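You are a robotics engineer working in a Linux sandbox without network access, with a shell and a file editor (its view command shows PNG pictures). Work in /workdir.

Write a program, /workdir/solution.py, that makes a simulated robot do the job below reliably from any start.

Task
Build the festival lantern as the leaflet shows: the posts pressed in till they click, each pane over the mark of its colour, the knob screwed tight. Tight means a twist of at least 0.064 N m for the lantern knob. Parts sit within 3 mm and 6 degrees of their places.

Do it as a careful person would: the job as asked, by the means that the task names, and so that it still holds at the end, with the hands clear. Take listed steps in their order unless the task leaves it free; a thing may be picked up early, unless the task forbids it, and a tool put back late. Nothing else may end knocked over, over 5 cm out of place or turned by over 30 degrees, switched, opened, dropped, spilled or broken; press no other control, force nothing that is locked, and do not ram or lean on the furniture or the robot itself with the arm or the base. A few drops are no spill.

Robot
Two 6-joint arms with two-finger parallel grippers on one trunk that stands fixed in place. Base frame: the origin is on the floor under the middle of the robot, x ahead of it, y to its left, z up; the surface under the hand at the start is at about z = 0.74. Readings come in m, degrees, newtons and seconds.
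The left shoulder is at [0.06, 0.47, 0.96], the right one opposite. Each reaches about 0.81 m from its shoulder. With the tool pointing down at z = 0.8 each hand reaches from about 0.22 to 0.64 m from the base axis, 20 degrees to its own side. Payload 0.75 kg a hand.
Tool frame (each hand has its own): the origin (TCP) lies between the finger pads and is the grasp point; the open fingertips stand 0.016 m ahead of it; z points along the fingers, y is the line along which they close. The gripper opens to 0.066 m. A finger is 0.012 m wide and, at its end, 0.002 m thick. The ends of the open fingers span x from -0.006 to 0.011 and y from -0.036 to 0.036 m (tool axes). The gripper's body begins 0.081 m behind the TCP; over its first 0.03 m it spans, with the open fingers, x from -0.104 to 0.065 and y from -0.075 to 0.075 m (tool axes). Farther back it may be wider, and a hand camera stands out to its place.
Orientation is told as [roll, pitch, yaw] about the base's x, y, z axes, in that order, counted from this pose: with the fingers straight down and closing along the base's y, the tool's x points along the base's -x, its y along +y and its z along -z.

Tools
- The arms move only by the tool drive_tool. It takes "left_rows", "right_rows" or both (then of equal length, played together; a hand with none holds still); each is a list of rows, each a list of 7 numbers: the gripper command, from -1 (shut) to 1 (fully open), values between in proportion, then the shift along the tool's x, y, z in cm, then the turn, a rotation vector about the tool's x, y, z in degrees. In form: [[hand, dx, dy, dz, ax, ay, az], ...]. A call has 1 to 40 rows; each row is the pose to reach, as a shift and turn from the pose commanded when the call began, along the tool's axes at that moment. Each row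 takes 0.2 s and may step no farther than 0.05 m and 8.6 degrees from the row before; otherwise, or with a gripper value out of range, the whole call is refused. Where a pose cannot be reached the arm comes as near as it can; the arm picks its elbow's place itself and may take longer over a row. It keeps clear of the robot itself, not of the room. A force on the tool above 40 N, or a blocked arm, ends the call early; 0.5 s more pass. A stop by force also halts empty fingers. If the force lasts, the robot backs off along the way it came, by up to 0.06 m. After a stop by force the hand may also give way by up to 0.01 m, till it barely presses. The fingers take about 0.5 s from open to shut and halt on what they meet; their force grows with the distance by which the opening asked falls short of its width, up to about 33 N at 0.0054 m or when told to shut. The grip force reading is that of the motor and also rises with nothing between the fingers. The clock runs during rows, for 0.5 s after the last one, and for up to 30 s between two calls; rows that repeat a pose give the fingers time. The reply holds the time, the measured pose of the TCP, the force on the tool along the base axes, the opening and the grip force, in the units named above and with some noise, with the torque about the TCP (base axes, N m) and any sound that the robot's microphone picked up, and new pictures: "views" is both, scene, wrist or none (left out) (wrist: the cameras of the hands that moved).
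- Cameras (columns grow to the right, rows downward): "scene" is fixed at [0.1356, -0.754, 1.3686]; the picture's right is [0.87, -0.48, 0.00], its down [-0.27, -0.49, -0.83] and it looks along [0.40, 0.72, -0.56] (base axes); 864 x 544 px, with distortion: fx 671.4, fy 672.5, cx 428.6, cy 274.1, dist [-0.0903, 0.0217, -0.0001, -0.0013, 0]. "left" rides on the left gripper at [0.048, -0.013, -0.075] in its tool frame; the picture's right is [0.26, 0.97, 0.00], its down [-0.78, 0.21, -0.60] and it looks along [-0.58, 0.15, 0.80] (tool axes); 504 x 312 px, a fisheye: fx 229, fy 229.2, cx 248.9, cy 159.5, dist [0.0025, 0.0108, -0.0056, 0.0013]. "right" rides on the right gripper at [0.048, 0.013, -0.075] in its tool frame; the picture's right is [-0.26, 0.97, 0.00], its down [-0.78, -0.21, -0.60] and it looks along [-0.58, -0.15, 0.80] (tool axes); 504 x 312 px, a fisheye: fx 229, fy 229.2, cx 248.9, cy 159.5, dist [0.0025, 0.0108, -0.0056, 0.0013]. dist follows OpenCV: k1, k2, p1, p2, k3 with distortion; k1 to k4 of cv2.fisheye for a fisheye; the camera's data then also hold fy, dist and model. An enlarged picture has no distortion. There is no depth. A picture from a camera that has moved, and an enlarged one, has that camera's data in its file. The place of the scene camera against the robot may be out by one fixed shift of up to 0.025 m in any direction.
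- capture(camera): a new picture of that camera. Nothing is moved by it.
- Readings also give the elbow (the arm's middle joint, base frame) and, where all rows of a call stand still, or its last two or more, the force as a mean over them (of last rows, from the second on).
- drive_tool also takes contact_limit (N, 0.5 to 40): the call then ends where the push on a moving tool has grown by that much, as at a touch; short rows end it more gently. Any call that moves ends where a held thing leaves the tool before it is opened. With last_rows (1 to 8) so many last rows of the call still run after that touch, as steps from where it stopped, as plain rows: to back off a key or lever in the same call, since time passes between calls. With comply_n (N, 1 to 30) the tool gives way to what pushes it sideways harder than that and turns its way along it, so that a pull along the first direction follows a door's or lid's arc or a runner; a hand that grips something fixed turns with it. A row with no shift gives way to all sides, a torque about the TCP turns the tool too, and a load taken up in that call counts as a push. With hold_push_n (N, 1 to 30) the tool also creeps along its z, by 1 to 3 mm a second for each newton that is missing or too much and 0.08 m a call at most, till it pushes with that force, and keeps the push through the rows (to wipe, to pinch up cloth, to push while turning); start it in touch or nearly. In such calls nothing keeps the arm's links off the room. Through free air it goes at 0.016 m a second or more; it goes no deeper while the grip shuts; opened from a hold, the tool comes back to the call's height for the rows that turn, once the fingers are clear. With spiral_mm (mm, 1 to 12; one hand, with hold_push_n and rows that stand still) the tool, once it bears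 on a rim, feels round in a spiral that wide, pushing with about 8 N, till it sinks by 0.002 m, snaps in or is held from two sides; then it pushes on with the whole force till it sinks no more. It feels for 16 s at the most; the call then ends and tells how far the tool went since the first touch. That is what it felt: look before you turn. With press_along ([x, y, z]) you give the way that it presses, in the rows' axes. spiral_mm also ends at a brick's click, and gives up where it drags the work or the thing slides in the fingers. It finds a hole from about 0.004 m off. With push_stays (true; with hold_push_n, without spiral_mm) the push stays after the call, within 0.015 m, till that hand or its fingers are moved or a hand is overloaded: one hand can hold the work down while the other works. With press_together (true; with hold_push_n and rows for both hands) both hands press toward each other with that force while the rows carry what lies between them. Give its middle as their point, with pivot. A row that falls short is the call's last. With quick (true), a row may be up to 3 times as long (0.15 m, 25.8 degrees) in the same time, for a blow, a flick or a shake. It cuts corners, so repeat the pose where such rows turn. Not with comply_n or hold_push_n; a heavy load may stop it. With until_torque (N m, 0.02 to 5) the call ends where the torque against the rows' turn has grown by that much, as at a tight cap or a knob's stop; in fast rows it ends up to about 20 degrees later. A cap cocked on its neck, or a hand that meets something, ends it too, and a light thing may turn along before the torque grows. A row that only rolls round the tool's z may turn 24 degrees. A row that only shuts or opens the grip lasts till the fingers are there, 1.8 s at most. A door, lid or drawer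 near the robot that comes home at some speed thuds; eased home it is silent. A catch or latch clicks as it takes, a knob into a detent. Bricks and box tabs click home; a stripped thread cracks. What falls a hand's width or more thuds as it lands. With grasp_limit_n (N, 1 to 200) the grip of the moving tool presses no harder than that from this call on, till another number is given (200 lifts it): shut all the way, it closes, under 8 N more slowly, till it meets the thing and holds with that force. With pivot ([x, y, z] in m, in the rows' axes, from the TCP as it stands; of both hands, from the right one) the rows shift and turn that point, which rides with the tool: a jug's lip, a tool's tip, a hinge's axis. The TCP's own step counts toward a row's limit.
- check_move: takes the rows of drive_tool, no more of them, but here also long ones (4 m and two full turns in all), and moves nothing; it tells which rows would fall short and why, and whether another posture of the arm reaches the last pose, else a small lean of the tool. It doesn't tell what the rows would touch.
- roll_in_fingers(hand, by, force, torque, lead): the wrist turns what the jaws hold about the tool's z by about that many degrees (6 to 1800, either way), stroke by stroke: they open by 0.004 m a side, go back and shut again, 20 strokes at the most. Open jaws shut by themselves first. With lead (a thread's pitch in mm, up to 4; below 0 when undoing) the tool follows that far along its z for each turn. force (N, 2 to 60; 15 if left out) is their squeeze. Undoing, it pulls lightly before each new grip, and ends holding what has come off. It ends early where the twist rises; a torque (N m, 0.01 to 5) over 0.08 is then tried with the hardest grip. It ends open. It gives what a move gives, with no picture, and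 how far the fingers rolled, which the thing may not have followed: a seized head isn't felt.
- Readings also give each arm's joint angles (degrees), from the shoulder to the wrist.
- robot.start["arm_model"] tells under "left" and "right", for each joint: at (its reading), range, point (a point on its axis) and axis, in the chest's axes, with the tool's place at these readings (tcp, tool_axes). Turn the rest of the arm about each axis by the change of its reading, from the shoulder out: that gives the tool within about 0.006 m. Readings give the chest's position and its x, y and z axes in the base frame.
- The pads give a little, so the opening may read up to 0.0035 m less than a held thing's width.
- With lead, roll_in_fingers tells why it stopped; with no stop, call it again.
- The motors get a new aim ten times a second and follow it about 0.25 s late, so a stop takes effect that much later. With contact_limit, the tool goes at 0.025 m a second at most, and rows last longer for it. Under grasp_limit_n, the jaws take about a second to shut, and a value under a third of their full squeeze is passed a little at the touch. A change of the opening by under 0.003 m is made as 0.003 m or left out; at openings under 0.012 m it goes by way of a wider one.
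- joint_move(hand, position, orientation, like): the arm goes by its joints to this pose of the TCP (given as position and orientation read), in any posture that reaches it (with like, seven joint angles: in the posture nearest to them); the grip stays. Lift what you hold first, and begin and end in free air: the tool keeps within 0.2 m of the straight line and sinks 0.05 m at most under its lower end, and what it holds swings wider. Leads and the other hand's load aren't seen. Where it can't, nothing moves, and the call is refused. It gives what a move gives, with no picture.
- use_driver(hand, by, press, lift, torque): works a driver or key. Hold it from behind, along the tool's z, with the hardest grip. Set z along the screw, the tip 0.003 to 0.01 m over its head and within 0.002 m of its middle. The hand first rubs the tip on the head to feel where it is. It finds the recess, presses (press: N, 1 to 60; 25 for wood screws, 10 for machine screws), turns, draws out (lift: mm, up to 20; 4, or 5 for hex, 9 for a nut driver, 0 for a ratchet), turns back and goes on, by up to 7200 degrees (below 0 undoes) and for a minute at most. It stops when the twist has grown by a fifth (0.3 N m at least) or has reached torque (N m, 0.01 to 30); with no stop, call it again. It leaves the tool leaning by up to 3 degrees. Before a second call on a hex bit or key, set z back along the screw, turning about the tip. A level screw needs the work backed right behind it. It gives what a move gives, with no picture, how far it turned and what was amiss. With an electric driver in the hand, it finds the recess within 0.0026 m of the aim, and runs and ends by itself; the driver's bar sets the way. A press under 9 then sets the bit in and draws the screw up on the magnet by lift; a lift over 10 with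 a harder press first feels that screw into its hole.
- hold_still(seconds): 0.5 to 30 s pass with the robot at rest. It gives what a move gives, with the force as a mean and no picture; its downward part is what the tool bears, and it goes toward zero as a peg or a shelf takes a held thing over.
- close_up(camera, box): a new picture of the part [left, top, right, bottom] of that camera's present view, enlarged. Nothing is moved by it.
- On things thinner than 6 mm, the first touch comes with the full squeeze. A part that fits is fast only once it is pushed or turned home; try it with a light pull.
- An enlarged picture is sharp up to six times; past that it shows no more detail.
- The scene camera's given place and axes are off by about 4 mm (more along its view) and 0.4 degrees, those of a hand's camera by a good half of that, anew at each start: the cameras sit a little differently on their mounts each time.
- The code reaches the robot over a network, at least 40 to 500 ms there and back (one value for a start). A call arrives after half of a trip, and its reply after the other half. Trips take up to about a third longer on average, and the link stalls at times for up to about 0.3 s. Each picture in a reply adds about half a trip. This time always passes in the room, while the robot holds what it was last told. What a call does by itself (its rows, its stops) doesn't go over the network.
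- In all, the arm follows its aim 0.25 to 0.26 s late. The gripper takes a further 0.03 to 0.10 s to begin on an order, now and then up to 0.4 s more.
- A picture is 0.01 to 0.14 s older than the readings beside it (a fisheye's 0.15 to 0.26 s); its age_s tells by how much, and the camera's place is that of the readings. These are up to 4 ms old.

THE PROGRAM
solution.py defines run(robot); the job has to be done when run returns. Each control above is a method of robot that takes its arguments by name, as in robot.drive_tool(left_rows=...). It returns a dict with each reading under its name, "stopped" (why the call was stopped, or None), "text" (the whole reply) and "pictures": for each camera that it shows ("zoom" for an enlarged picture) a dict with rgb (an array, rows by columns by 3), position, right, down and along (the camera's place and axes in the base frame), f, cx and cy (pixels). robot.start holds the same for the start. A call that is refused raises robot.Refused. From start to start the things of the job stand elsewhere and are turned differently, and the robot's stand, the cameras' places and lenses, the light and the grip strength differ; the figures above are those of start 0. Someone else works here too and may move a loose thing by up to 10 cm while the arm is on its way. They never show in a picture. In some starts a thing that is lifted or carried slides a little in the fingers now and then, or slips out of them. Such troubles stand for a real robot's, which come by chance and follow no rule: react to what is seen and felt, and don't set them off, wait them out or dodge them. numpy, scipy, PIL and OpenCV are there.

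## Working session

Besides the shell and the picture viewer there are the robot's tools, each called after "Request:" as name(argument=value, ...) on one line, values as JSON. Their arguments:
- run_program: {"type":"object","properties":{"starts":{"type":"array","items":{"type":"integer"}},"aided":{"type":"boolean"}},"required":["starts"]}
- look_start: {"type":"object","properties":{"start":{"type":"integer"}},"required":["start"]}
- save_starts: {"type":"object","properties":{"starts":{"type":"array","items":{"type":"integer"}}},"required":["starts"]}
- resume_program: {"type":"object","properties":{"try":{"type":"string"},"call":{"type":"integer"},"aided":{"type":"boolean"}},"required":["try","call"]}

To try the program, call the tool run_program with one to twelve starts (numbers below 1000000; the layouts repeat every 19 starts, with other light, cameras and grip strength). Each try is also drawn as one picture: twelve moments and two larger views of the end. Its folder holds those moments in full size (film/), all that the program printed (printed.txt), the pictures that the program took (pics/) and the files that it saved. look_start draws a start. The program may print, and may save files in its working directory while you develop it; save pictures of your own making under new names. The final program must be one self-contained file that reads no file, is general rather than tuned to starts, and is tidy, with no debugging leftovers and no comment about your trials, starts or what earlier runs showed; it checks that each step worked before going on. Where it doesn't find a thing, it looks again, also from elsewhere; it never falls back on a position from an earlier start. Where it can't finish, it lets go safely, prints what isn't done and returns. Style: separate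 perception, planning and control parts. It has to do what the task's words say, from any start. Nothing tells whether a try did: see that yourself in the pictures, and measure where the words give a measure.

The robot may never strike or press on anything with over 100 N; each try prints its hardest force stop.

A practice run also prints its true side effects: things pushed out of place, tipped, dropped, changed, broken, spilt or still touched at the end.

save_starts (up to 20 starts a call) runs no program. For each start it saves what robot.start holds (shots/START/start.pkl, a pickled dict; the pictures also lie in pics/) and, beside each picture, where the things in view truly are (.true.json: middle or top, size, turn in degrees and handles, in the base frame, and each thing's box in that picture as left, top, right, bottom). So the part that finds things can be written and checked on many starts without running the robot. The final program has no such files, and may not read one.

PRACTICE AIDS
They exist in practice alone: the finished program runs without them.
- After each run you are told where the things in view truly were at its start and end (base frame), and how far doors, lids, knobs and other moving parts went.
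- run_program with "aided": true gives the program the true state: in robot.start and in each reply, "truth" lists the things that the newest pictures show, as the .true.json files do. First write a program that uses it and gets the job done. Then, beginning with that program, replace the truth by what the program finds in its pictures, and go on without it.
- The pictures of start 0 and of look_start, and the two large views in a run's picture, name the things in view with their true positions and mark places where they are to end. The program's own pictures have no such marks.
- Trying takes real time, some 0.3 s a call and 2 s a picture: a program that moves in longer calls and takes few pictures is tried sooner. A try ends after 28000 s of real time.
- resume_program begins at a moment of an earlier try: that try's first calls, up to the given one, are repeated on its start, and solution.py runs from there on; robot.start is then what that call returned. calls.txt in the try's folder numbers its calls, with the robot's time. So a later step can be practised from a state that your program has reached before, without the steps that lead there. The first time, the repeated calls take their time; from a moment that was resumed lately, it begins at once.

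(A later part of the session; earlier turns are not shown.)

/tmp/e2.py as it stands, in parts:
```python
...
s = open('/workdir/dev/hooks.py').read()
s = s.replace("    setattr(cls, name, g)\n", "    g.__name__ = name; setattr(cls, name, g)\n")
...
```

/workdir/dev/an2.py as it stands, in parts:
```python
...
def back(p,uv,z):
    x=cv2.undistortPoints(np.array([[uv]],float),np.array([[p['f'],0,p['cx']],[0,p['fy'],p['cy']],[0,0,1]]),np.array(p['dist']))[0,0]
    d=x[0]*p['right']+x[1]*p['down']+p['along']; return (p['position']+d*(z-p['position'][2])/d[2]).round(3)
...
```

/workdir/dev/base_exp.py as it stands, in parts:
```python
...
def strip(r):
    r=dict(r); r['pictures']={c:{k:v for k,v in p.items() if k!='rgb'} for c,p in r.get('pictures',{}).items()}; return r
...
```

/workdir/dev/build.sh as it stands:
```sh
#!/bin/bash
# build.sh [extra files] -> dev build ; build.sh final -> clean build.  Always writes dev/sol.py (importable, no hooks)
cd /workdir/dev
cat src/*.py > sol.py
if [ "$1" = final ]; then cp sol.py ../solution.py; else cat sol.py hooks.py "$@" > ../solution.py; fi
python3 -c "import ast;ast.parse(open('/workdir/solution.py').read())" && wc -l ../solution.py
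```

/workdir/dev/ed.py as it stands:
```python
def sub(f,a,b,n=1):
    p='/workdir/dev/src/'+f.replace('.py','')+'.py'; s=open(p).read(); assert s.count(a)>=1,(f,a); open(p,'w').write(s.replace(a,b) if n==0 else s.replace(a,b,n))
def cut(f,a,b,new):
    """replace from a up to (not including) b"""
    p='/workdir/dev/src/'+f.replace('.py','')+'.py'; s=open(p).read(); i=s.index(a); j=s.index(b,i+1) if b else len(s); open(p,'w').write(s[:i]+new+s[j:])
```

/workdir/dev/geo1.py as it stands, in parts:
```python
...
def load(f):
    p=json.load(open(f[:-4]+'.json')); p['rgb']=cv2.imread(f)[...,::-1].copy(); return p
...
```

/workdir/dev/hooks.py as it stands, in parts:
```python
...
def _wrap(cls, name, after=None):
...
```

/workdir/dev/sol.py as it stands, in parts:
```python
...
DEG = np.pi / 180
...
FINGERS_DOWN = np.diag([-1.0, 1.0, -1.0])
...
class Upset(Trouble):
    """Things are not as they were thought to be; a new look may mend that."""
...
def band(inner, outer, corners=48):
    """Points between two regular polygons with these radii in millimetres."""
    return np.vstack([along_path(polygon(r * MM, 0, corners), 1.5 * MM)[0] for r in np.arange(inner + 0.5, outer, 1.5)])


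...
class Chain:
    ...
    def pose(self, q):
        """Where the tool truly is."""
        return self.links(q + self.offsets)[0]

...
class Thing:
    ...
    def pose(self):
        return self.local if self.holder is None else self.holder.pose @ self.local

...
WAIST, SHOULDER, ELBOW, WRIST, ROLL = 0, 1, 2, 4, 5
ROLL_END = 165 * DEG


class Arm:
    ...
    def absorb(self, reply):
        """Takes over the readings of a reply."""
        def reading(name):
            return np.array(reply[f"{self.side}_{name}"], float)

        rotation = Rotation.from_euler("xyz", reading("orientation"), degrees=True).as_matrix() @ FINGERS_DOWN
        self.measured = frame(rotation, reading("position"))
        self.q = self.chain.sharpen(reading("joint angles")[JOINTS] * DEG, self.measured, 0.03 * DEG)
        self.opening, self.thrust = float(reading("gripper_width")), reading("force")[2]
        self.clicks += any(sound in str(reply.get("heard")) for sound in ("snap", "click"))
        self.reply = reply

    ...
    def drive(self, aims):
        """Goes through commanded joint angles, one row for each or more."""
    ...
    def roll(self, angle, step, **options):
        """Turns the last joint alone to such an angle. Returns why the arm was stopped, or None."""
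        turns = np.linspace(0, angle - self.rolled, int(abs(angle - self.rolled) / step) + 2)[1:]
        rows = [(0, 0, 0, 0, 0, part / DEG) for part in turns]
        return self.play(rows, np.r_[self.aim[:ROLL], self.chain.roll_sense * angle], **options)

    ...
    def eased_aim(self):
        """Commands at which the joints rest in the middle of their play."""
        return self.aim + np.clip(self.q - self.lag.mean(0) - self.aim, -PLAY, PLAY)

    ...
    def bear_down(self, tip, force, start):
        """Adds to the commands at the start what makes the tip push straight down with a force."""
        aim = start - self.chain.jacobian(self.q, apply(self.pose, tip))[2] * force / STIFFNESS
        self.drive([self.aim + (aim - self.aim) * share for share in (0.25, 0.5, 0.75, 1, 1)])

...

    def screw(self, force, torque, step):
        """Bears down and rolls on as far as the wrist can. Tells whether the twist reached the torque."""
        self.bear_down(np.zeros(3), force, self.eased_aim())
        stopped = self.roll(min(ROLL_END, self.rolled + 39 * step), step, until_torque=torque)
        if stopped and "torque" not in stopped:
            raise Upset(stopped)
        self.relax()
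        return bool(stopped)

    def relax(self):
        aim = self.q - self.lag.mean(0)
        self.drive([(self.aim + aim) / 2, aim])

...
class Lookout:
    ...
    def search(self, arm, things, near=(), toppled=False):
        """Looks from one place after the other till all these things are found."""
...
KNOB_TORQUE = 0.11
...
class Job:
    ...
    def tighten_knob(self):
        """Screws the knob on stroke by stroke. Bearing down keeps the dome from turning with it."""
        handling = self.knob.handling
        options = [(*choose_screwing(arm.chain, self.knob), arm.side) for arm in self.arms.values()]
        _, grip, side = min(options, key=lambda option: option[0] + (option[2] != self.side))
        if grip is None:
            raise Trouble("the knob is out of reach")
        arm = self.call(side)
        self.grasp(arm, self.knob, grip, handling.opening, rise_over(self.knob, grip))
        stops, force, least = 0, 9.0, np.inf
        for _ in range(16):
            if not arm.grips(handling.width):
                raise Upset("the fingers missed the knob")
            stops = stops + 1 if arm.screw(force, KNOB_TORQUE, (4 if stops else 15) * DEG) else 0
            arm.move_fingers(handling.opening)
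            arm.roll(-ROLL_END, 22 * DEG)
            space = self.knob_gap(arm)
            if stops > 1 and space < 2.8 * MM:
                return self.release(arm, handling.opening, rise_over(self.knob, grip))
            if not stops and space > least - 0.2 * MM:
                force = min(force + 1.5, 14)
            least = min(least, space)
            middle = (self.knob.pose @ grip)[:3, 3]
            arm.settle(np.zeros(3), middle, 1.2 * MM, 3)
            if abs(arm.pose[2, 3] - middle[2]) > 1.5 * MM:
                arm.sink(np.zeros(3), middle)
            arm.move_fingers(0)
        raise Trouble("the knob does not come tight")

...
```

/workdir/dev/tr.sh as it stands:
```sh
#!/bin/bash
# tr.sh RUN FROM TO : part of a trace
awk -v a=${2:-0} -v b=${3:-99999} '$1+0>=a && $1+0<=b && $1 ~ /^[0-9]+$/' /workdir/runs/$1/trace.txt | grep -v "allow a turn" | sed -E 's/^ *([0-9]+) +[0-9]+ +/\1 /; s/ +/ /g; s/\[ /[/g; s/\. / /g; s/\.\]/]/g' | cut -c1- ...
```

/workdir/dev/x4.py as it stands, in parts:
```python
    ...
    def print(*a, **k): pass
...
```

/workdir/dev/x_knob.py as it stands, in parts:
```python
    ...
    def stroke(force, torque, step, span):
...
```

```bash
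cd /workdir && grep -E "roll aim|pushed|! " runs/017_start1/trace.txt | grep -v "aim -165" | cut -c1-190 | tail -36; python3 - <<'E'
import pickle
L=pickle.load(open('runs/017_start1/log.pkl','rb'))['log']
for n,k,r in L[::-1]:
    if 'until_torque' in k:
        print(r['text'][:900]); print([t for t in r.get('truth',[]) if t['name'][8:] in('knob','dome')]); break
E
```

```text
 537   946 roll aim 165.0 q 164.55 Tz -0.042 F [2.0, 2.4, 3.8] tcp [322.2 -12.6 949.3] op 23.4 [(0.873, -30.0), (0.904, 51.0), (0.942, -114.0)]
 542   955 pushed 8 0.1 [322.9 -12.6 952.1] [1.3, 1.7, 7.4]
 543   960 roll aim 165.0 q 164.33 Tz -0.050 F [0.6, 1.8, 2.7] tcp [322.  -13.2 950.7] op 23.8 [(0.873, -30.0), (0.904, 50.0), (0.941, -82.0)]
 548   968 pushed 8 0.1 [322.  -13.4 950.4] [0.5, 2.3, 7.8]
 549   974 roll aim 165.0 q 164.34 Tz -0.021 F [1.4, 1.9, 3.4] tcp [321.9 -13.8 949.7] op 23.8 [(0.873, -30.0), (0.904, 49.0), (0.941, -52.0)]
 554   982 pushed 8 0.1 [321.8 -14.2 949.9] [-0.9, -1.2, 3.3]
 555   987 roll aim 165.0 q 164.35 Tz -0.022 F [-1.0, -3.2, 1.1] tcp [321.9 -14.7 948.2] op 23.8 [(0.873, -30.0), (0.904, 49.0), (0.939, -25.0)]
 560   996 pushed 8 0.1 [322.1 -13.8 948.5] [0.4, 1.7, 7.6]
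 561  1000 roll aim 165.0 q 163.78 Tz -0.056 F [0.6, 0.5, 3.4] tcp [321.7 -14.4 947.1] op 23.0 [(0.873, -30.0), (0.904, 48.0), (0.938, 4.0)]
 566  1009 pushed 8 0.1 [322.1 -14.4 947.1] [-0.3, -2.9, 3.3]
 567  1011 ! drive_tool {'stopped': 'stopped in row 4 (right hand): the torque grew by the amount asked; the commanded pose is now the measured one', 'stopped in row 4 (right hand)': 'the to
 567  1011 roll aim 165.0 q -128.35 Tz 0.088 F [2.0, 2.9, 2.2] tcp [321.9 -13.4 947.1] op 23.0 [(0.873, -30.0), (0.904, 24.0), (0.938, -32.0)]
 575  1019 pushed 8 0.07 [322.1 -13.3 946.7] [2.2, 4.0, 9.1]
 576  1020 ! drive_tool {'stopped': 'stopped in row 3 (right hand): the torque grew by the amount asked; the commanded pose is now the measured one', 'stopped in row 3 (right hand)': 'the to
 576  1020 roll aim -117.2 q -164.10 Tz 0.050 F [1.6, 2.8, 2.3] tcp [322.1 -13.4 946.3] op 23.0 [(0.873, -30.0), (0.904, 24.0), (0.938, -31.0)]
 581  1026 pushed 8 0.1 [322.4 -13.  946.2] [2.8, 4.7, 11.7]
 582  1027 ! drive_tool {'stopped': 'stopped in row 3 (right hand): the torque grew by the amount asked; the commanded pose is now the measured one', 'stopped in row 3 (right hand)': 'the to
 582  1027 roll aim -117.2 q -163.52 Tz 0.111 F [0.9, 2.0, 3.2] tcp [322.1 -13.1 946.1] op 23.0 [(0.873, -30.0), (0.904, 24.0), (0.938, -32.0)]
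 587  1033 pushed 8 0.14 [322.2 -13.  946.1] [2.6, 3.8, 12.0]
 588  1034 ! drive_tool {'stopped': 'stopped in row 4 (right hand): the torque grew by the amount asked; the commanded pose is now the measured one', 'stopped in row 4 (right hand)': 'the to
 588  1034 roll aim -117.2 q -156.06 Tz 0.107 F [2.5, 3.7, 5.3] tcp [322.2 -13.4 945.9] op 23.0 [(0.873, -30.0), (0.904, 17.0), (0.938, -39.0)]
 593  1040 pushed 8 0.2 [322.3 -13.4 945.8] [3.9, 5.4, 10.8]
 594  1045 roll aim -117.2 q -119.88 Tz -0.186 F [-0.7, -1.7, 7.5] tcp [322.7 -14.3 944.8] op 23.0 [(0.873, -31.0), (0.904, -16.0), (0.938, -73.0)]
 599  1051 pushed 13 0.14 [323.  -13.8 945. ] [1.4, 1.9, 14.7]
 600  1053 ! drive_tool {'stopped': 'stopped in row 3 (right hand): the torque grew by the amount asked; the commanded pose is now the measured one', 'stopped in row 3 (right hand)': 'the to
 600  1053 roll aim -117.2 q -158.55 Tz 0.038 F [-0.6, 1.2, 4.1] tcp [322.9 -13.9 943.6] op 22.6 [(0.873, -30.0), (0.904, -16.0), (0.938, -72.0)]
 605  1059 pushed 13 0.2 [323.3 -13.8 943.8] [2.1, 3.9, 14.6]
 606  1060 ! drive_tool {'stopped': 'stopped in row 4 (right hand): the torque grew by the amount asked; the commanded pose is now the measured one', 'stopped in row 4 (right hand)': 'the to
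 606  1060 roll aim -117.2 q -155.52 Tz 0.049 F [0.0, 0.1, 5.0] tcp [323.2 -13.9 942.5] op 22.6 [(0.873, -30.0), (0.904, -16.0), (0.938, -72.0)]
 611  1066 pushed 13 0.28 [323.  -14.3 942.5] [2.0, 3.9, 13.2]
 612  1070 roll aim -117.2 q -120.50 Tz -0.334 F [3.0, 1.8, 10.8] tcp [322.5 -15.  939.8] op 23.0 [(0.873, -31.0), (0.904, -48.0), (0.938, -104.0)]
 617  1076 pushed 18 0.28 [322.5 -15.2 939.7] [1.7, 3.2, 14.8]
 618  1078 ! drive_tool {'stopped': 'stopped in row 4 (right hand): the torque grew by the amount asked; the commanded pose is now the measured one', 'stopped in row 4 (right hand)': 'the to
 618  1078 roll aim -117.2 q -156.94 Tz 0.071 F [1.5, 2.9, 4.4] tcp [322.  -15.5 938. ] op 23.0 [(0.873, -31.0), (0.904, -49.0), (0.938, -106.0)]
 623  1084 pushed 18 0.4 [322.  -15.8 937.8] [3.9, 6.8, 17.6]
 624  1088 roll aim -117.2 q -120.55 Tz -0.310 F [5.8, 8.1, 13.6] tcp [322.4 -16.2 932.9] op 23.0 [(0.873, -31.0), (0.904, -84.0), (0.938, -141.0)]
t: 1088.0
left_position: [0.3651, 0.522, 1.0472]
left_orientation: [2.3, -2.7, 8.7]
left_force: [0.5, -0.1, 0.0]
left_ft_torque: [0.08, -0.05, 0.06]
left_gripper_width: 0.0242
left_grasp_force: 0.1
left_joint angles: [-8.2, -11.1, 0.0, 104.7, -2.3, 83.7, 0.7]
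left_elbow: [0.0611, 0.47, 1.266]
right_position: [0.3258, -0.023, 0.9336]
right_orientation: [3.8, 1.4, -178.8]
right_force: [5.8, 8.1, 13.6]
right_ft_torque: [0.01, 0.01, 0.31]
right_gripper_width: 0.023
right_grasp_force: 32.9
right_joint angles: [60.5, 37.6, 0.0, 57.8, -3.2, 87.1, -120.6]
right_elbow: [0.174, -0.27, 1.1609]
right joints allow a turn about the tool's z of: [290.0, -50.0]
chest position: [-0.0002, 0.0004, 0.96]
chest axes: [[1.0, 0.0, 0.0], [0.0, 1.0, -0.0002], [0.0, 0.0002, 1.0]]
[{'name': 'lantern dome', 'centre': [0.323, -0.02, 0.904], 'size': [0.092, 0.092, 0.065], 'yaw': -84.0, 'tilt': 0, 'foot_top_z': [0.871, 0.936]}, {'name': 'lantern knob', 'centre': [0.323, -0.02, 0.938], 'size': [0.025, 0.025, 0.028], 'yaw': -141.0, 'tilt': 0, 'foot_top_z': [0.924, 0.952]}]
```

```bash
cd /workdir/dev && cp -r src src_041 && python3 - <<'E'
from ed import *
cut('f_arm',"    def screw(self","    def relax",'''    def screw(self, force, torque):
        """Bears down and rolls on as far as the wrist can. Tells whether the twist reached the torque."""
        self.bear_down(np.zeros(3), force, self.eased_aim())
        stopped = self.roll(ROLL_END, 15 * DEG, until_torque=torque)
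        if stopped and "torque" not in stopped:
            raise Upset(stopped)
        self.relax()
        return bool(stopped)

    def wind_up(self, force, torque):
        """Like screw, but bit by bit and by the readings, so that no stop jerks the hand back."""
        self.bear_down(np.zeros(3), force, self.eased_aim())
        for _ in range(20):
            self.drive([self.aim + self.chain.roll_sense * 1.5 * DEG * (np.arange(6) == ROLL)])
            reached = self.torque > torque + ROLL_FRICTION
            if reached:
                break
        self.relax()
        return reached

''')
sub('f_arm',"ROLL_END = 165 * DEG\n","ROLL_END = 165 * DEG\nROLL_FRICTION = 0.04                                               # N m\n")
sub('f_arm',"        self.clicks += any(",'        self.torque = -reading("ft_torque") @ rotation[:, 2]      # against a roll about the tool\'s z\n        self.clicks += any(')
sub('h_job',"            stops = stops + 1 if arm.screw(force, KNOB_TORQUE, (4 if stops else 15) * DEG) else 0\n","            stroke = arm.wind_up if stops else arm.screw\n            stops = stops + 1 if stroke(force, KNOB_TORQUE) else 0\n")
E
grep -n '"lying dome": Pattern' -B8 -A4 src/*.py | cut -c1-170
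cat >> hooks.py <<'E'

_wrap(Arm, 'wind_up', lambda s, r, n, *a: '%s force %.1f calls %d q %.0f z %.1f' % (r, a[0], n, s.q[5] / DEG, s.pose[2, 3] * 1e3))
E
```

```text
src/b_shapes.py-284-    "base": Pattern([("pink", 22, marks(0, 3), 0.5), ("pink", 22, marks(1, 2, 4, 5), -0.5),
src/b_shapes.py-285-                     ("teal", 22, marks(2, 5), 0.5), ("teal", 22, marks(0, 1, 3, 4), -0.5),
src/b_shapes.py-286-                     ("pink", 22, band(0, 40), -0.5), ("teal", 22, band(0, 40), -0.5)], np.pi),
src/b_shapes.py-287-    "ring": Pattern([("wood", 23, band(52, 78, 6), 1), ("wood", 23, band(0, 34), -0.6),
src/b_shapes.py-288-                     ("wood", 23, band(84, 96, 6), -0.6)], 60 * DEG, 4 * DEG),
src/b_shapes.py-289-    "tray": Pattern([("blue", 8, border((-139, 139), (-119, 119), -14, -2), 1),
src/b_shapes.py-290-                     ("blue", 8, border((-139, 139), (-119, 119), 2, 14), -1)], np.pi, 3 * DEG),
src/b_shapes.py-291-    "dome": Pattern([("red", 12, band(0, 42), 0.6), ("red", 30, band(0, 30), 0.4), ("red", 12, band(54, 66), -1)]),
src/b_shapes.py:292:    "lying dome": Pattern([("red", 38, band(0, 18), 0.5), ("red", 38, band(0, 36), 0.5), ("red", 38, band(50, 62), -1)]),
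src/b_shapes.py-293-    "candle": Pattern([("wax", 4, band(0, 17), 0.4), ("wax", 22, band(0, 17), 0.3), ("wax", 41, band(9, 17), 0.3),
src/b_shapes.py-294-                       ("wax", 4, band(23, 30), -0.5), ("wax", 41, band(23, 30), -0.5)]),
src/b_shapes.py-295-    "knob": Pattern([("brass", 6, band(0, 10), 0.3), ("brass", 15, band(0, 10), 0.3), ("brass", 8, band(18, 26), -0.5),
src/b_shapes.py-296-                     (("table", "blue"), 8, band(18, 30), 0.4)]),
```

```bash
cd /workdir/dev && python3 - <<'E'
from ed import *
sub('b_shapes','("red", 38, band(0, 36), 0.5), ("red", 38, band(50, 62), -1)]),','("red", 38, band(0, 36), 0.5),\n                           ("red", 38, band(50, 62), -1)]),')
E
cd /workdir && dev/build.sh && grep -n '.\{121,\}' dev/sol.py
```

```text
2620 ../solution.py
```

Request:
run_program(starts=[200,198,201,202], aided=true)

```text
start 200: the program ran to its end; ended at 1100 s after 697 calls; force stops 0; side effects: none; picture: runs/042_start200/film.png
truly, at the start (base frame, m): lantern base middle [0.301, -0.003, 0.751], turned -170.0 degrees; electric candle middle [0.536, -0.252, 0.769], turned 10.0 degrees; pink lantern pane middle [0.404, 0.312, 0.796], turned -92.0 degrees; orange lantern pane middle [0.266, 0.317, 0.796], turned -92.0 degrees; teal lantern pane middle [0.45, 0.31, 0.796], turned -92.0 degrees; pink lantern pane middle [0.495, 0.308, 0.796], turned -92.0 degrees; orange lantern pane middle [0.358, 0.314, 0.796], turned -92.0 degrees; teal lantern pane middle [0.312, 0.315, 0.796], turned -92.0 degrees; lantern crown ring middle [0.312, -0.29, 0.757], turned -90.0 degrees; lantern dome middle [0.456, -0.365, 0.777], turned 155.0 degrees; lantern post middle [0.261, 0.197, 0.81], turned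 -92.0 degrees; lantern post middle [0.307, 0.195, 0.81], turned -92.0 degrees; lantern post middle [0.353, 0.194, 0.81], turned -92.0 degrees; lantern post middle [0.399, 0.192, 0.81], turned -92.0 degrees; lantern post middle [0.445, 0.19, 0.81], turned -92.0 degrees; lantern post middle [0.491, 0.188, 0.81], turned -92.0 degrees
truly, at the end (base frame, m): lantern base middle [0.298, -0.008, 0.751], turned 23.0 degrees; pink lantern pane middle [0.266, -0.051, 0.814], turned 144.0 degrees; orange lantern pane middle [0.319, -0.058, 0.814], turned -157.0 degrees; teal lantern pane middle [0.245, -0.001, 0.814], turned -97.0 degrees; pink lantern pane middle [0.33, 0.035, 0.814], turned -37.0 degrees; orange lantern pane middle [0.277, 0.041, 0.814], turned 22.0 degrees; teal lantern pane middle [0.351, -0.016, 0.814], turned 82.0 degrees; lantern crown ring middle [0.298, -0.009, 0.873], turned -37.0 degrees; lantern dome middle [0.298, -0.01, 0.904], turned 89.0 degrees; lantern post middle [0.249, 0.029, 0.813], turned 24.0 degrees; lantern post middle [0.306, 0.053, 0.813], turned 24.0 degrees; lantern post middle [0.241, -0.032, 0.813], turned 23.0 degrees; lantern post middle [0.355, 0.016, 0.813], turned 23.0 degrees; lantern post middle [0.29, -0.07, 0.813], turned 22.0 degrees; lantern post middle [0.347, -0.046, 0.813], turned 82.0 degrees; lantern knob middle [0.298, -0.01, 0.938], turned -142.0 degrees
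The lantern is built and its knob is tight.
left to do 0 []
real 1590 s pics 161 cpu 82

start 198: the program ran to its end; ended at 1348 s after 726 calls; force stops 0; side effects: none; picture: runs/042_start198/film.png
truly, at the start (base frame, m): lantern base middle [0.404, 0.092, 0.751], turned 29.0 degrees; electric candle middle [0.666, -0.153, 0.769], turned -180.0 degrees; pink lantern pane middle [0.45, 0.416, 0.796], turned -89.0 degrees; orange lantern pane middle [0.312, 0.414, 0.796], turned -89.0 degrees; teal lantern pane middle [0.496, 0.417, 0.796], turned -89.0 degrees; pink lantern pane middle [0.542, 0.418, 0.796], turned -89.0 degrees; orange lantern pane middle [0.404, 0.416, 0.796], turned -89.0 degrees; teal lantern pane middle [0.358, 0.415, 0.796], turned -89.0 degrees; lantern crown ring middle [0.362, -0.19, 0.757], turned -90.0 degrees; lantern dome middle [0.376, -0.371, 0.772], turned -40.0 degrees; lantern post middle [0.314, 0.294, 0.81], turned -89.0 degrees; lantern post middle [0.36, 0.295, 0.81], turned -89.0 degrees; lantern post middle [0.406, 0.296, 0.81], turned -89.0 degrees; lantern post middle [0.452, 0.297, 0.81], turned -89.0 degrees; lantern post middle [0.498, 0.297, 0.81], turned -89.0 degrees; lantern post middle [0.544, 0.298, 0.81], turned -89.0 degrees
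truly, at the end (base frame, m): lantern base middle [0.293, 0.02, 0.751], turned -156.0 degrees; electric candle middle [0.293, 0.02, 0.784], turned 124.0 degrees; pink lantern pane middle [0.261, -0.024, 0.814], turned 145.0 degrees; orange lantern pane middle [0.315, -0.029, 0.814], turned -156.0 degrees; teal lantern pane middle [0.239, 0.025, 0.814], turned -96.0 degrees; pink lantern pane middle [0.324, 0.064, 0.814], turned -36.0 degrees; orange lantern pane middle [0.27, 0.069, 0.814], turned 24.0 degrees; teal lantern pane middle [0.346, 0.014, 0.814], turned 85.0 degrees; lantern crown ring middle [0.292, 0.019, 0.873], turned -36.0 degrees; lantern dome middle [0.292, 0.018, 0.904], turned -12.0 degrees; lantern post middle [0.299, 0.082, 0.813], turned 23.0 degrees; lantern post middle [0.242, 0.056, 0.813], turned 25.0 degrees; lantern post middle [0.349, 0.045, 0.813], turned 24.0 degrees; lantern post middle [0.236, -0.006, 0.813], turned 23.0 degrees; lantern post middle [0.286, -0.042, 0.813], turned 24.0 degrees; lantern post middle [0.343, -0.016, 0.813], turned 24.0 degrees
The lantern is built and its knob is tight.
left to do 0 []
real 1881 s pics 170 cpu 83

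start 201: the program ran to its end; ended at 1243 s after 778 calls; force stops 0; side effects: none; picture: runs/042_start201/film.png
truly, at the start (base frame, m): lantern base middle [0.378, -0.059, 0.751], turned -171.0 degrees; electric candle middle [0.455, -0.252, 0.773], turned -90.0 degrees; pink lantern pane middle [0.386, 0.272, 0.796], turned -82.0 degrees; orange lantern pane middle [0.25, 0.253, 0.796], turned -82.0 degrees; teal lantern pane middle [0.432, 0.278, 0.796], turned -82.0 degrees; pink lantern pane middle [0.478, 0.284, 0.796], turned -82.0 degrees; orange lantern pane middle [0.341, 0.266, 0.796], turned -82.0 degrees; teal lantern pane middle [0.295, 0.259, 0.796], turned -82.0 degrees; lantern crown ring middle [0.312, -0.34, 0.757], turned -90.0 degrees; lantern dome middle [0.448, -0.34, 0.776], turned -90.0 degrees; lantern post middle [0.266, 0.134, 0.81], turned -82.0 degrees; lantern post middle [0.311, 0.14, 0.81], turned -82.0 degrees; lantern post middle [0.357, 0.147, 0.81], turned -82.0 degrees; lantern post middle [0.402, 0.153, 0.81], turned -82.0 degrees; lantern post middle [0.448, 0.159, 0.81], turned -82.0 degrees; lantern post middle [0.494, 0.165, 0.81], turned -82.0 degrees
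truly, at the end (base frame, m): lantern base middle [0.317, -0.014, 0.751], turned 25.0 degrees; electric candle middle [0.316, -0.014, 0.783], turned 95.0 degrees; pink lantern pane middle [0.286, -0.059, 0.814], turned 145.0 degrees; orange lantern pane middle [0.339, -0.063, 0.814], turned 25.0 degrees; teal lantern pane middle [0.263, -0.009, 0.814], turned -95.0 degrees; pink lantern pane middle [0.347, 0.031, 0.814], turned -35.0 degrees; orange lantern pane middle [0.294, 0.034, 0.814], turned 25.0 degrees; teal lantern pane middle [0.37, -0.019, 0.814], turned 86.0 degrees; lantern crown ring middle [0.316, -0.015, 0.873], turned -35.0 degrees; lantern dome middle [0.316, -0.016, 0.904], turned -87.0 degrees; lantern post middle [0.322, 0.048, 0.813], turned 25.0 degrees; lantern post middle [0.266, 0.021, 0.813], turned 25.0 degrees; lantern post middle [0.373, 0.012, 0.813], turned 24.0 degrees; lantern post middle [0.26, -0.04, 0.813], turned 24.0 degrees; lantern post middle [0.367, -0.049, 0.813], turned 25.0 degrees; lantern post middle [0.311, -0.076, 0.813], turned 85.0 degrees
The lantern is built and its knob is tight.
left to do 0 ['51:the base is not where it was']
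real 1825 s pics 179 cpu 89

start 202: the program ran to its end; ended at 1175 s after 729 calls; force stops 0; side effects: none; picture: runs/042_start202/film.png
truly, at the start (base frame, m): lantern base middle [0.454, -0.102, 0.751], turned -122.0 degrees; electric candle middle [0.678, -0.467, 0.769], turned 171.0 degrees; pink lantern pane middle [0.512, 0.212, 0.796], turned -90.0 degrees; orange lantern pane middle [0.374, 0.213, 0.796], turned -90.0 degrees; teal lantern pane middle [0.558, 0.212, 0.796], turned -90.0 degrees; pink lantern pane middle [0.604, 0.212, 0.796], turned -90.0 degrees; orange lantern pane middle [0.466, 0.213, 0.796], turned -90.0 degrees; teal lantern pane middle [0.42, 0.213, 0.796], turned -90.0 degrees; lantern crown ring middle [0.412, -0.39, 0.757], turned -90.0 degrees; lantern dome middle [0.548, -0.39, 0.776], turned -90.0 degrees; lantern post middle [0.373, 0.093, 0.81], turned -90.0 degrees; lantern post middle [0.419, 0.093, 0.81], turned -90.0 degrees; lantern post middle [0.465, 0.093, 0.81], turned -90.0 degrees; lantern post middle [0.511, 0.092, 0.81], turned -90.0 degrees; lantern post middle [0.557, 0.092, 0.81], turned -90.0 degrees; lantern post middle [0.603, 0.092, 0.81], turned -90.0 degrees
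truly, at the end (base frame, m): lantern base middle [0.336, -0.036, 0.751], turned 62.0 degrees; electric candle middle [0.336, -0.036, 0.783], turned 53.0 degrees; pink lantern pane middle [0.339, -0.09, 0.814], turned -178.0 degrees; orange lantern pane middle [0.384, -0.062, 0.814], turned 62.0 degrees; teal lantern pane middle [0.29, -0.065, 0.814], turned -58.0 degrees; pink lantern pane middle [0.334, 0.018, 0.814], turned 2.0 degrees; orange lantern pane middle [0.288, -0.012, 0.814], turned -118.0 degrees; teal lantern pane middle [0.381, -0.008, 0.814], turned 123.0 degrees; lantern crown ring middle [0.335, -0.036, 0.873], turned -58.0 degrees; lantern dome middle [0.335, -0.038, 0.904], turned -95.0 degrees; lantern post middle [0.303, 0.016, 0.813], turned 123.0 degrees; lantern post middle [0.274, -0.039, 0.813], turned 62.0 degrees; lantern post middle [0.365, 0.019, 0.813], turned 62.0 degrees; lantern post middle [0.307, -0.091, 0.813], turned 62.0 degrees; lantern post middle [0.398, -0.034, 0.813], turned 62.0 degrees; lantern post middle [0.369, -0.089, 0.813], turned 63.0 degrees
The lantern is built and its knob is tight.
left to do 0 ['474:the pane is not where it was', '486:the pane is not where it was']
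real 1639 s pics 178 cpu 90
```

```bash
cd /workdir && cat > dev/m63.py <<'E'
import pickle,sys,glob,re
for d in sorted(glob.glob(f'/workdir/runs/{sys.argv[1]}_*')):
    L=pickle.load(open(d+'/log.pkl','rb'))['log']
    first=next(i for i,(n,k,r) in enumerate(L) if 'until_torque' in k and r['stopped'])
    side='left' if 'left_rows' in L[first][1] else 'right'
    print(d[-8:],side)
    print('\n'.join(l.strip()[:100] for l in open(d+'/trace.txt') if re.search('wind_up|screw True',l)))
    out=[]
    for n,k,r in L[first:]:
        if n=='drive_tool' and r[side+'_gripper_width']<0.03:
            t={x['name'][8:]:x['yaw'] for x in r.get('truth') or []}
            out.append('%.0f:%.2f%s'%(r[side+'_joint angles'][6],r[side+'_ft_torque'][2], '(%d)'%((t['knob']-t['dome'])%360) if 'knob' in t and 'dome' in t else ''))
    print(' '.join(out))
E
python3 dev/m63.py 042; W=150 dev/tr.sh 042_start202 472 500 | grep -v creep | head -60
```

```text
start198 right
693  1297  screw True force 10.5 q 45 z 946.5
715  1324  wind_up True force 10.5 calls 15 q -148 z 944.1
45:-0.09 45:-0.11 -166:0.01 -166:-0.05 -166:0.06 -164:0.10 -163:0.03 -161:0.05 -159:0.04 -158:0.06 -156:0.11 -155:0.13 -154:0.12 -152:0.11 -151:0.11 -150:0.14 -148:0.16 -148:-0.14
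start200 right
671  1067  screw True force 10.5 q -157 z 946.0
686  1080  wind_up True force 10.5 calls 9 q -157 z 943.8
-157:-0.01 -157:0.00 -166:-0.04 -166:0.00 -165:0.04 -163:0.04 -162:0.08 -161:0.05 -159:0.04 -158:0.09 -156:0.14 -156:-0.04
start201 right
715  1166  screw True force 12.0 q -73 z 938.6
745  1195  wind_up False force 12.0 calls 22 q -137 z 944.0
755  1209  screw True force 13.5 q -59 z 944.8
767  1222  wind_up True force 13.5 calls 5 q -164 z 946.3
-73:-0.07 -73:-0.04 -166:-0.01 -166:0.06 -165:0.00 -164:0.01 -162:0.01 -161:0.00 -159:-0.01 -158:0.05 -156:0.00 -155:0.00 -153:0.05 -152:0.00 -150:0.03 -148:0.00 -147:0.03 -146:0.05 -144:0.00 -143:0.03 -141:0.04 -140:0.07 -138:0.05 -137:0.03 -137:-0.01 -166:0.02 -166:-0.06 -58:-0.10 -58:-0.11 -166:-0.03 -166:-0.03 -166:0.10 -164:0.14 -164:0.17 -164:-0.09
start202 right
708  1143  screw True force 9.0 q 96 z 946.9
718  1154  wind_up True force 9.0 calls 5 q -162 z 947.0
96:-0.04 96:0.00 -165:0.00 -165:0.01 -165:0.10 -163:0.12 -162:0.16 -162:0.01
472 fit#149 base pic 472 share 0.79 n 932 [0.2 -0.2 -0.3 -0.1 -0.1 -0 ] at [337.7 -34.5 761.4]
472 > sits_right left pane
472 fit#150 pane pic 472 share 0.98 n 21 [0 0.1 -0.1 -0.1 0 -0.3] at [290 -9.8 761.4]
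472 < sits_right True
472 CKPT a pane
472 > set_pane
472 > mount left pane
472 > take left pane
472 > approach left pane 0.0240 0.0321
473 go [559.9 211.3 889.6] [22 41 67 20 65 -78]
474 fit#151 pane pic 474 share 0.39 n 24 [4.1 -2.2 0.9 1.3 1.3 -1 ] at [559.4 213.7 745.6]
474 RAISE Upset the pane is not where it was
474 > take_stock
476 go [288.5 55.5 947.2] [63 18 87 -4 63 0]
477 fit#152 base pic 477 share 0.79 n 1536 [0.4 0.1 0.1 -0.1 -0.3 0 ] at [338.1 -34.4 761.5]
477 > find_part left pane
477 > search left
478 go [403.6 210.6 1041.4] [39 15 75 -4 89 0]
479 > recognise left rack
479 fit#153 rack pic 479 share 0.71 n 168 [-2 4.1 2.8 0 -0 -1.2] at [388 100.1 742.8]
479 fit#154 rack pic 479 share 0.39 n 92 [-2.8 7.5 -0 -0 -0 -1.2] at [603.2 268.5 740 ]
479 fit#155 rack pic 479 share 0.49 n 93 [1.6 -8 0.9 0 -0.1 -1.2] at [385.6 148 740.9]
480 fit#156 rack pic 480 share 0.78 n 186 [-1.1 0.1 -0.2 -0.1 -0.1 0.1] at [386.9 100.2 742.6]
480 < recognise True
481 go [425 209.6 1048.7] [38 19 68 -4 92 0]
482 fit#157 rack pic 482 share 0.83 n 215 [-0.3 -0.1 0.3 0 -0.1 0 ] at [386.6 100.2 742.9]
482 fit#158 rack pic 482 share 0.77 n 216 [0.8 0.1 0.3 0.1 0.1 -0 ] at [341.8 98 742.8]
482 fit#159 rack pic 482 share 0.68 n 159 [0.7 0 0.3 0.1 -0 0 ] at [433.5 102.6 743 ]
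483 go [514.3 255.1 960.4] [28 23 80 -4 66 0]
484 fit#160 pane pic 484 share 0.80 n 59 [1.6 -0.4 -1.3 0.1 0.2 6.6] at [565.9 229 746.2]
484 > set_pane
484 > mount left pane
484 > take left pane
484 > approach left pane 0.0240 0.0321
485 go [566.5 223.6 887 ] [21 39 69 19 61 -70]
486 fit#161 pane pic 486 share 0.72 n 41 [-0.2 -0.1 -0 0.1 -0 2.4] at [565.7 228.9 746.2]
486 RAISE Upset the pane is not where it was
486 > take_stock
488 go [288.1 53.9 948.3] [63 18 87 -4 63 0]
489 fit#162 base pic 489 share 0.80 n 1554 [-0.2 0.2 -0 -0 0 0 ] at [337.9 -34.2 761.5]
489 > find_part left pane
489 > search left
490 go [414.2 217.9 1043 ] [38 15 74 -4 89 0]
491 > recognise left rack
491 fit#163 rack pic 491 share 0.72 n 187 [-1.9 6.6 2.5 -0.1 -0.2 -1.1] at [385.1 99.6 742.5]
491 fit#164 rack pic 491 share 0.60 n 149 [-4.1 4.6 2.4 -0 -0.1 -1.2] at [403.9 100.6 742.4]
492 fit#165 rack pic 492 share 0.81 n 212 [-0.1 0.3 -0.2 -0.2 0.1 -0.1] at [385 100 742.3]
492 < recognise True
493 go [424.4 210 1048.7] [38 18 69 -4 91 0]
494 fit#166 rack pic 494 share 0.78 n 202 [-0.3 0.3 0.7 0.2 -0.1 0.1] at [384.7 100.2 743 ]
494 fit#167 rack pic 494 share 0.68 n 192 [0.3 0.1 0.5 -0.1 -0.1 0.1] at [339.4 97.8 742.8]
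494 fit#168 rack pic 494 share 0.62 n 146 [-0.2 0.3 0.8 0.2 -0.1 0.1] at [430.8 102.6 743.2]
495 go [511.7 254.2 961.5] [28 23 80 -4 65 0]
496 fit#169 pane pic 496 share 0.80 n 58 [2.3 0.6 -0.4 0.3 0.2 5.5] at [564.6 230 747.1]
496 > set_pane
496 > mount left pane
496 > take left pane
496 > approach left pane 0.0240 0.0321
497 go [564.5 224.7 887.3] [21 39 69 19 61 -72]
498 fit#170 pane pic 498 share 0.98 n 57 [2.6 1.2 -1.9 1.3 0.4 -5.3] at [567.2 231.2 745.2]
```

```bash
cd /workdir && cat > dev/m63.py <<'E'
import pickle,sys,glob,re,numpy as np
sys.path.insert(0,'/workdir/dev')
from sol import *
for d in sorted(glob.glob(f'/workdir/runs/{sys.argv[1]}_*')):
    L=pickle.load(open(d+'/log.pkl','rb'))['log']
    first=next(i for i,(n,k,r) in enumerate(L) if 'until_torque' in k and r['stopped'])
    side='left' if 'left_rows' in L[first][1] else 'right'
    print(d[-8:],side)
    out=[]
    for n,k,r in L[first:]:
        if n=='drive_tool' and side+'_rows' in k and r[side+'_position'][2]<0.97:
            R=Rotation.from_euler('xyz',r[side+'_orientation'],degrees=True).as_matrix()@FINGERS_DOWN
            out.append('%s[%+.1f]%.1f:%.2f'%('o' if r[side+'_gripper_width']>0.03 else '',k[side+'_rows'][-1][6],r[side+'_joint angles'][6],-np.array(r[side+'_ft_torque'])@R[:,2]))
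    print(' '.join(out[-int(sys.argv[2]):]))
E
python3 dev/m63.py 042 26; grep -n "rack pic\|fit#[0-9]* p[oa][sn][te] pic.* 7[45][0-9]\.[0-9 ]\]" runs/042_start202/trace.txt | cut -c1-140 | awk -F: '$1<900' | head -30
```

```text
start198 right
[+329.9]44.8:-0.11 [+0.0]44.7:-0.11 o[+0.0]43.8:0.01 o[-209.8]-165.8:0.02 o[+0.1]-166.1:-0.01 o[-0.0]-166.2:0.03 [-0.0]-166.2:-0.01 [-0.2]-166.0:-0.06 [+1.5]-165.7:0.07 [+1.5]-164.1:0.09 [+1.5]-162.6:0.04 [+1.5]-161.1:0.06 [+1.5]-159.4:0.03 [+1.5]-157.8:0.06 [+1.5]-156.5:0.10 [+1.5]-155.3:0.12 [+1.5]-154.0:0.11 [+1.5]-152.2:0.10 [+1.5]-150.7:0.10 [+1.5]-149.5:0.14 [+1.5]-147.9:0.15 [-2.2]-148.1:-0.14 o[+0.0]-149.0:0.01 o[-17.1]-165.9:-0.01 o[-0.9]-166.9:-0.05 o[+0.0]-166.9:-0.01
start200 right
[+329.8]-156.6:-0.01 [+0.0]-156.7:-0.00 o[+0.0]-156.7:0.02 o[-8.6]-165.2:-0.05 o[-0.0]-165.5:-0.00 [-0.0]-165.6:-0.04 [-0.2]-165.6:0.01 [+1.5]-164.7:0.06 [+1.5]-163.3:0.06 [+1.5]-162.0:0.10 [+1.5]-160.7:0.07 [+1.5]-158.7:0.07 [+1.5]-157.6:0.12 [+1.5]-156.4:0.17 [-1.5]-156.5:-0.03 o[-0.0]-156.6:0.00 o[-8.8]-165.1:-0.01 o[-0.2]-165.4:0.01 o[-0.0]-165.4:0.00
start201 right
[+1.5]-139.8:0.08 [+1.5]-138.3:0.06 [+1.5]-136.6:0.05 [-1.1]-136.9:-0.00 o[-0.0]-137.0:0.04 o[-28.4]-165.2:-0.02 o[+0.2]-165.8:0.03 o[-0.3]-165.7:-0.01 [-0.0]-165.7:0.02 [-0.3]-166.0:-0.05 [+330.6]-58.4:-0.12 [+0.0]-58.5:-0.12 o[+0.0]-58.5:-0.03 o[-106.6]-165.7:-0.02 o[+0.1]-166.0:-0.03 o[-0.3]-166.4:0.00 [+0.0]-166.4:-0.03 [-0.3]-166.4:-0.03 [+1.5]-166.1:0.10 [+1.5]-164.4:0.14 [+1.5]-163.6:0.18 [-2.6]-163.8:-0.09 o[+0.0]-163.8:-0.03 o[-1.4]-165.5:-0.03 o[-0.5]-166.5:-0.01 o[-0.0]-166.5:-0.02
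start202 right
[+329.9]96.3:-0.03 [-0.0]96.3:0.00 o[-0.0]96.3:0.01 o[-261.3]-164.7:0.01 [-0.0]-165.0:-0.00 [-0.2]-165.0:0.01 [+1.5]-164.6:0.11 [+1.5]-163.2:0.12 [+1.5]-162.0:0.17 [-1.5]-162.0:-0.00 o[-0.0]-162.3:0.01 o[-2.8]-164.7:-0.04 o[+0.2]-164.7:0.03 o[-0.0]-164.7:0.00
40:  36    68    fit#21 rack pic 36 share 0.59 n 1245 [ 1.9 -0.4 -0.3 -0.2 -0.   0.5] at [370.9  92.6 739.7]
41:  36    68    fit#22 rack pic 36 share 0.47 n 979 [ 2.4 -4.7  2.6  0.  -0.1  2.4] at [362.4 106.3 742.6]
42:  36    68    fit#23 rack pic 36 share 0.59 n 1058 [-0.8  2.   1.9 -0.3 -0.1  0.1] at [323.2  95.  741.9]
43:  37    68    fit#24 rack pic 37 share 0.71 n 1529 [ 0.8  2.5  0.9  0.3  0.1 -0.2] at [371.7  95.  740.6]
46:  39    76  fit#25 rack pic 39 share 0.75 n 1565 [ 0.1  0.2 -0.   0.1  0.1 -0.1] at [371.8  95.2 740.6]
47:  39    76  fit#26 rack pic 39 share 0.64 n 1285 [ 0.1  0.3 -0.1  0.2  0.1 -0.1] at [325.8  95.1 740.6]
48:  39    76  fit#27 rack pic 39 share 0.65 n 1414 [-0.2  0.3  0.5  0.   0.1 -0.1] at [417.5  95.6 741.1]
163:  93   173     fit#59 post pic 93 share 0.88 n 289 [ 0.8 -0.  -0.6  0.2  0.2  0.1] at [372.6  95.1 759. ]
244: 141   245     fit#71 post pic 141 share 0.88 n 288 [ 1.5  0.3 -0.3  0.2 -0.  -0.1] at [419.3  95.7 759.3]
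325: 186   312     fit#83 post pic 186 share 0.91 n 287 [0.7 0.5 0.  0.2 0.1 0.1] at [464.5  96.1 759.5]
376: 217   358     fit#89 post pic 217 share 0.91 n 242 [-0.4  0.9 -1.2  0.   0.1  0.1] at [509.4  96.6 758.3]
522: 301   475     fit#109 post pic 301 share 0.93 n 216 [ 1.2  0.8  0.2  0.  -0.1  0.1] at [603.   96.8 759.5]
595: 345   541     fit#119 pane pic 345 share 0.96 n 55 [ 1.  -0.3  0.4  0.  -0.   0.1] at [372.3 214.9 745.4]
642: 370   581     fit#126 pane pic 370 share 0.97 n 54 [ 1.   0.5 -0.5  0.5  0.   0. ] at [418.3 215.9 744.4]
689: 397   625     fit#133 pane pic 397 share 0.98 n 59 [ 1.1 -0.3  0.3  0.  -0.1 -0. ] at [510.4 215.5 745.1]
772: 448   728     fit#144 pane pic 448 share 0.91 n 50 [12.8  8.5 -0.6  0.   0.   2.9] at [476.1 224.1 744.2]
819: 474   769     fit#151 pane pic 474 share 0.39 n 24 [ 4.1 -2.2  0.9  1.3  1.3 -1. ] at [559.4 213.7 745.6]
829: 479   778     fit#153 rack pic 479 share 0.71 n 168 [-2.   4.1  2.8  0.  -0.  -1.2] at [388.  100.1 742.8]
830: 479   778     fit#154 rack pic 479 share 0.39 n 92 [-2.8  7.5 -0.  -0.  -0.  -1.2] at [603.2 268.5 740. ]
831: 479   778     fit#155 rack pic 479 share 0.49 n 93 [ 1.6 -8.   0.9  0.  -0.1 -1.2] at [385.6 148.  740.9]
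832: 480   778     fit#156 rack pic 480 share 0.78 n 186 [-1.1  0.1 -0.2 -0.1 -0.1  0.1] at [386.9 100.2 742.6]
835: 482   782   fit#157 rack pic 482 share 0.83 n 215 [-0.3 -0.1  0.3  0.  -0.1  0. ] at [386.6 100.2 742.9]
836: 482   782   fit#158 rack pic 482 share 0.77 n 216 [ 0.8  0.1  0.3  0.1  0.1 -0. ] at [341.8  98.  742.8]
837: 482   782   fit#159 rack pic 482 share 0.68 n 159 [ 0.7  0.   0.3  0.1 -0.   0. ] at [433.5 102.6 743. ]
839: 484   784   fit#160 pane pic 484 share 0.80 n 59 [ 1.6 -0.4 -1.3  0.1  0.2  6.6] at [565.9 229.  746.2]
845: 486   787     fit#161 pane pic 486 share 0.72 n 41 [-0.2 -0.1 -0.   0.1 -0.   2.4] at [565.7 228.9 746.2]
855: 491   795     fit#163 rack pic 491 share 0.72 n 187 [-1.9  6.6  2.5 -0.1 -0.2 -1.1] at [385.1  99.6 742.5]
856: 491   795     fit#164 rack pic 491 share 0.60 n 149 [-4.1  4.6  2.4 -0.  -0.1 -1.2] at [403.9 100.6 742.4]
857: 492   795     fit#165 rack pic 492 share 0.81 n 212 [-0.1  0.3 -0.2 -0.2  0.1 -0.1] at [385.  100.  742.3]
860: 494   799   fit#166 rack pic 494 share 0.78 n 202 [-0.3  0.3  0.7  0.2 -0.1  0.1] at [384.7 100.2 743. ]
```

```bash
cd /workdir && W=150 dev/tr.sh 042_start202 396 449 | grep -E "base pic|haul|creep|pane pic|move_f" | head -70; grep -n "def free_room" -A28 dev/src/c_vision.py
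```

```text
397 fit#133 pane pic 397 share 0.98 n 59 [1.1 -0.3 0.3 0 -0.1 -0 ] at [510.4 215.5 745.1]
398 creep 4 miss [1 -0.4 0.8 -0.2 -0.2 -0 ] F [1.1 0.1 1.1] op 24.1
399 creep 3 miss [0.2 0.2 0 -0 -0.3 0.1] F [0.7 -0.7 2.4] op 24.1
402 move_fingers op 2.1 f 27
403 creep 7 miss [0.9 -0.8 -0 0.1 -0.2 -0.4] F [1.1 0.2 -2.4] op 2.1
404 fit#134 held pane pic 404 share 0.97 n 103 [0.2 0.6 0.7 -0.1 0.1 -0.1] at [510.5 215.2 776.1]
406 fit#135 base pic 406 share 0.79 n 827 [-0.7 0.4 -0.2 0 -0.1 -0 ] at [341.3 -37.1 761.2]
407 fit#136 held pane pic 407 share 0.91 n 95 [0 0 0.4 0.1 -0.1 0.1] at [343.4 14.8 895.8]
408 creep 3 miss [-0.6 0.9 -0.5 0.1 0 0 ] F [-1.2 1.8 -0.7] op 2.1
409 creep 2 miss [-0.3 0.6 -1.3 0.1 0 0.2] F [0.7 -0.5 1.8] op 2.1
412 creep 6 miss [-0.6 -0.5 -1.3 0.1 -0.1 0.1] F [1.3 -0.2 1 ] op 2.1
413 creep 22 miss [0.6 -0.6 -0.4 0.3 -0.1 0.2] F [0.4 -0.7 1.2] op 2.1
414 fit#137 base pic 414 share 0.77 n 908 [-0.3 -0.1 -0.9 0.1 0.2 -0.1] at [340.9 -37.2 760.4]
416 move_fingers op 24.1 f 0
417 creep 6 miss [-1.2 -0.4 0.2 -0.3 0.2 0.1] F [0 0.3 -2 ] op 24.1
418 fit#138 base pic 418 share 0.78 n 1092 [0.3 -0 0.8 -0.1 -0 0 ] at [341.2 -37.2 761.2]
418 fit#139 pane pic 418 share 0.98 n 20 [-0 -0.7 -0.2 1.2 -0 -0.2] at [343.4 15.8 761 ]
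418 > haul
421 fit#140 base pic 421 share 0.72 n 983 [2.3 2.9 -0.7 -0 0.2 -0.2] at [343.5 -34.3 760.5]
422 creep 4 miss [-1.7 -1.6 -2.4 -0.6 0.5 -0.1] F [-0.9 -3.6 0.4] op 23.8
423 creep 3 miss [2.9 0.6 0.8 0 -0.4 -0.2] F [-0.3 0.1 1.6] op 23.8
426 move_fingers op 2.1 f 27
427 creep 27 miss [-4.6 1.8 -0.9 -0.1 0.1 2.4] F [-4.7 -7.2 2.7] op 2.3
430 move_fingers op 24.1 f 0
431 creep 6 miss [-0.3 -0.4 -1.2 0 -0 -0.2] F [0.5 -0.1 -2.5] op 24.1
431 > find_hauled_lantern right -1.0000
432 fit#141 base pic 432 share 0.70 n 914 [-0.2 -1.6 -0 0 0 1 ] at [341.5 -29.3 760.5]
432 > haul
434 fit#142 base pic 434 share 0.69 n 925 [0.8 0.1 0.2 -0 0.2 0 ] at [342.3 -29.1 760.6]
435 creep 2 miss [-0.7 -0.2 -1.3 -0.2 0.1 -0.1] F [-0.1 -0.2 1.8] op 24.1
436 creep 3 miss [0.6 0.1 -0.5 -0.2 0 -0.1] F [-0.1 0.1 1.6] op 24.1
439 move_fingers op 2.1 f 26
440 creep 22 miss [-0.3 1 0.3 0.3 -0 1.2] F [4.2 5.5 -1.3] op 2.3
443 move_fingers op 24.1 f 0
444 creep 6 miss [0.7 1 3.1 0.3 -0.2 -0.1] F [0.9 -0.6 -1.4] op 24.1
444 > find_hauled_lantern right -1.0000
445 fit#143 base pic 445 share 0.67 n 914 [0.7 -1.9 0.1 0.1 -0.1 0.6] at [337.8 -33.2 760.7]
448 fit#144 pane pic 448 share 0.91 n 50 [12.8 8.5 -0.6 0 0 2.9] at [476.1 224.1 744.2]
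449 creep 5 miss [0.2 0.4 -1.3 0.4 0.2 -0.2] F [-3 1.9 -0.3] op 24.1
299:def free_room(pictures, base):
300-    """For each cell of the grid, how far it is to the nearest place that is neither bare table nor under the base."""
301-    bare = norm(GRID - base, axis=2) < 0.095
302-    for picture in pictures:
303-        bare |= top_views(picture, [("table", 0)])[0] > 0.5
304-    bare = cv2.morphologyEx(bare.astype(np.uint8), cv2.MORPH_CLOSE, np.ones((4, 4), np.uint8))
305-    return cv2.distanceTransform(np.pad(bare, 1), cv2.DIST_L2, 5)[1:-1, 1:-1] * CELL
306-
307-
308-def pane_colour(picture, pose, others):
309-    """The colour of the pane at this pose, or None if it does not show plainly."""
310-    points = apply(pose, box(np.linspace(-0.022, 0.022, 12), [0], np.linspace(0.03, 0.1, 15)))
311-    points = points[picture.shows(points, others)]
312-    if len(points) < 10:
313-        return None
314-    rgb = picture.sample(picture.project(points))
315-    votes = np.array([vivid_likeness(rgb, colour).mean() for colour in PANE_COLOURS])
316-    return PANE_COLOURS[votes.argmax()] if votes.max() > 0.2 + 2 * np.median(votes) else None
317-
318-
319-def looks_golden(picture, shape, pose):
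320-    """Whether the picture shows the colour of polished brass where this shape is."""
321-    points = apply(pose, shape.cloud * [0.85, 0.85, 1])
322-    points = points[picture.shows(points)]
323-    return len(points) > 0 and vivid_likeness(picture.sample(picture.project(points)), "gold").mean() > 0.45
324-
325-
```

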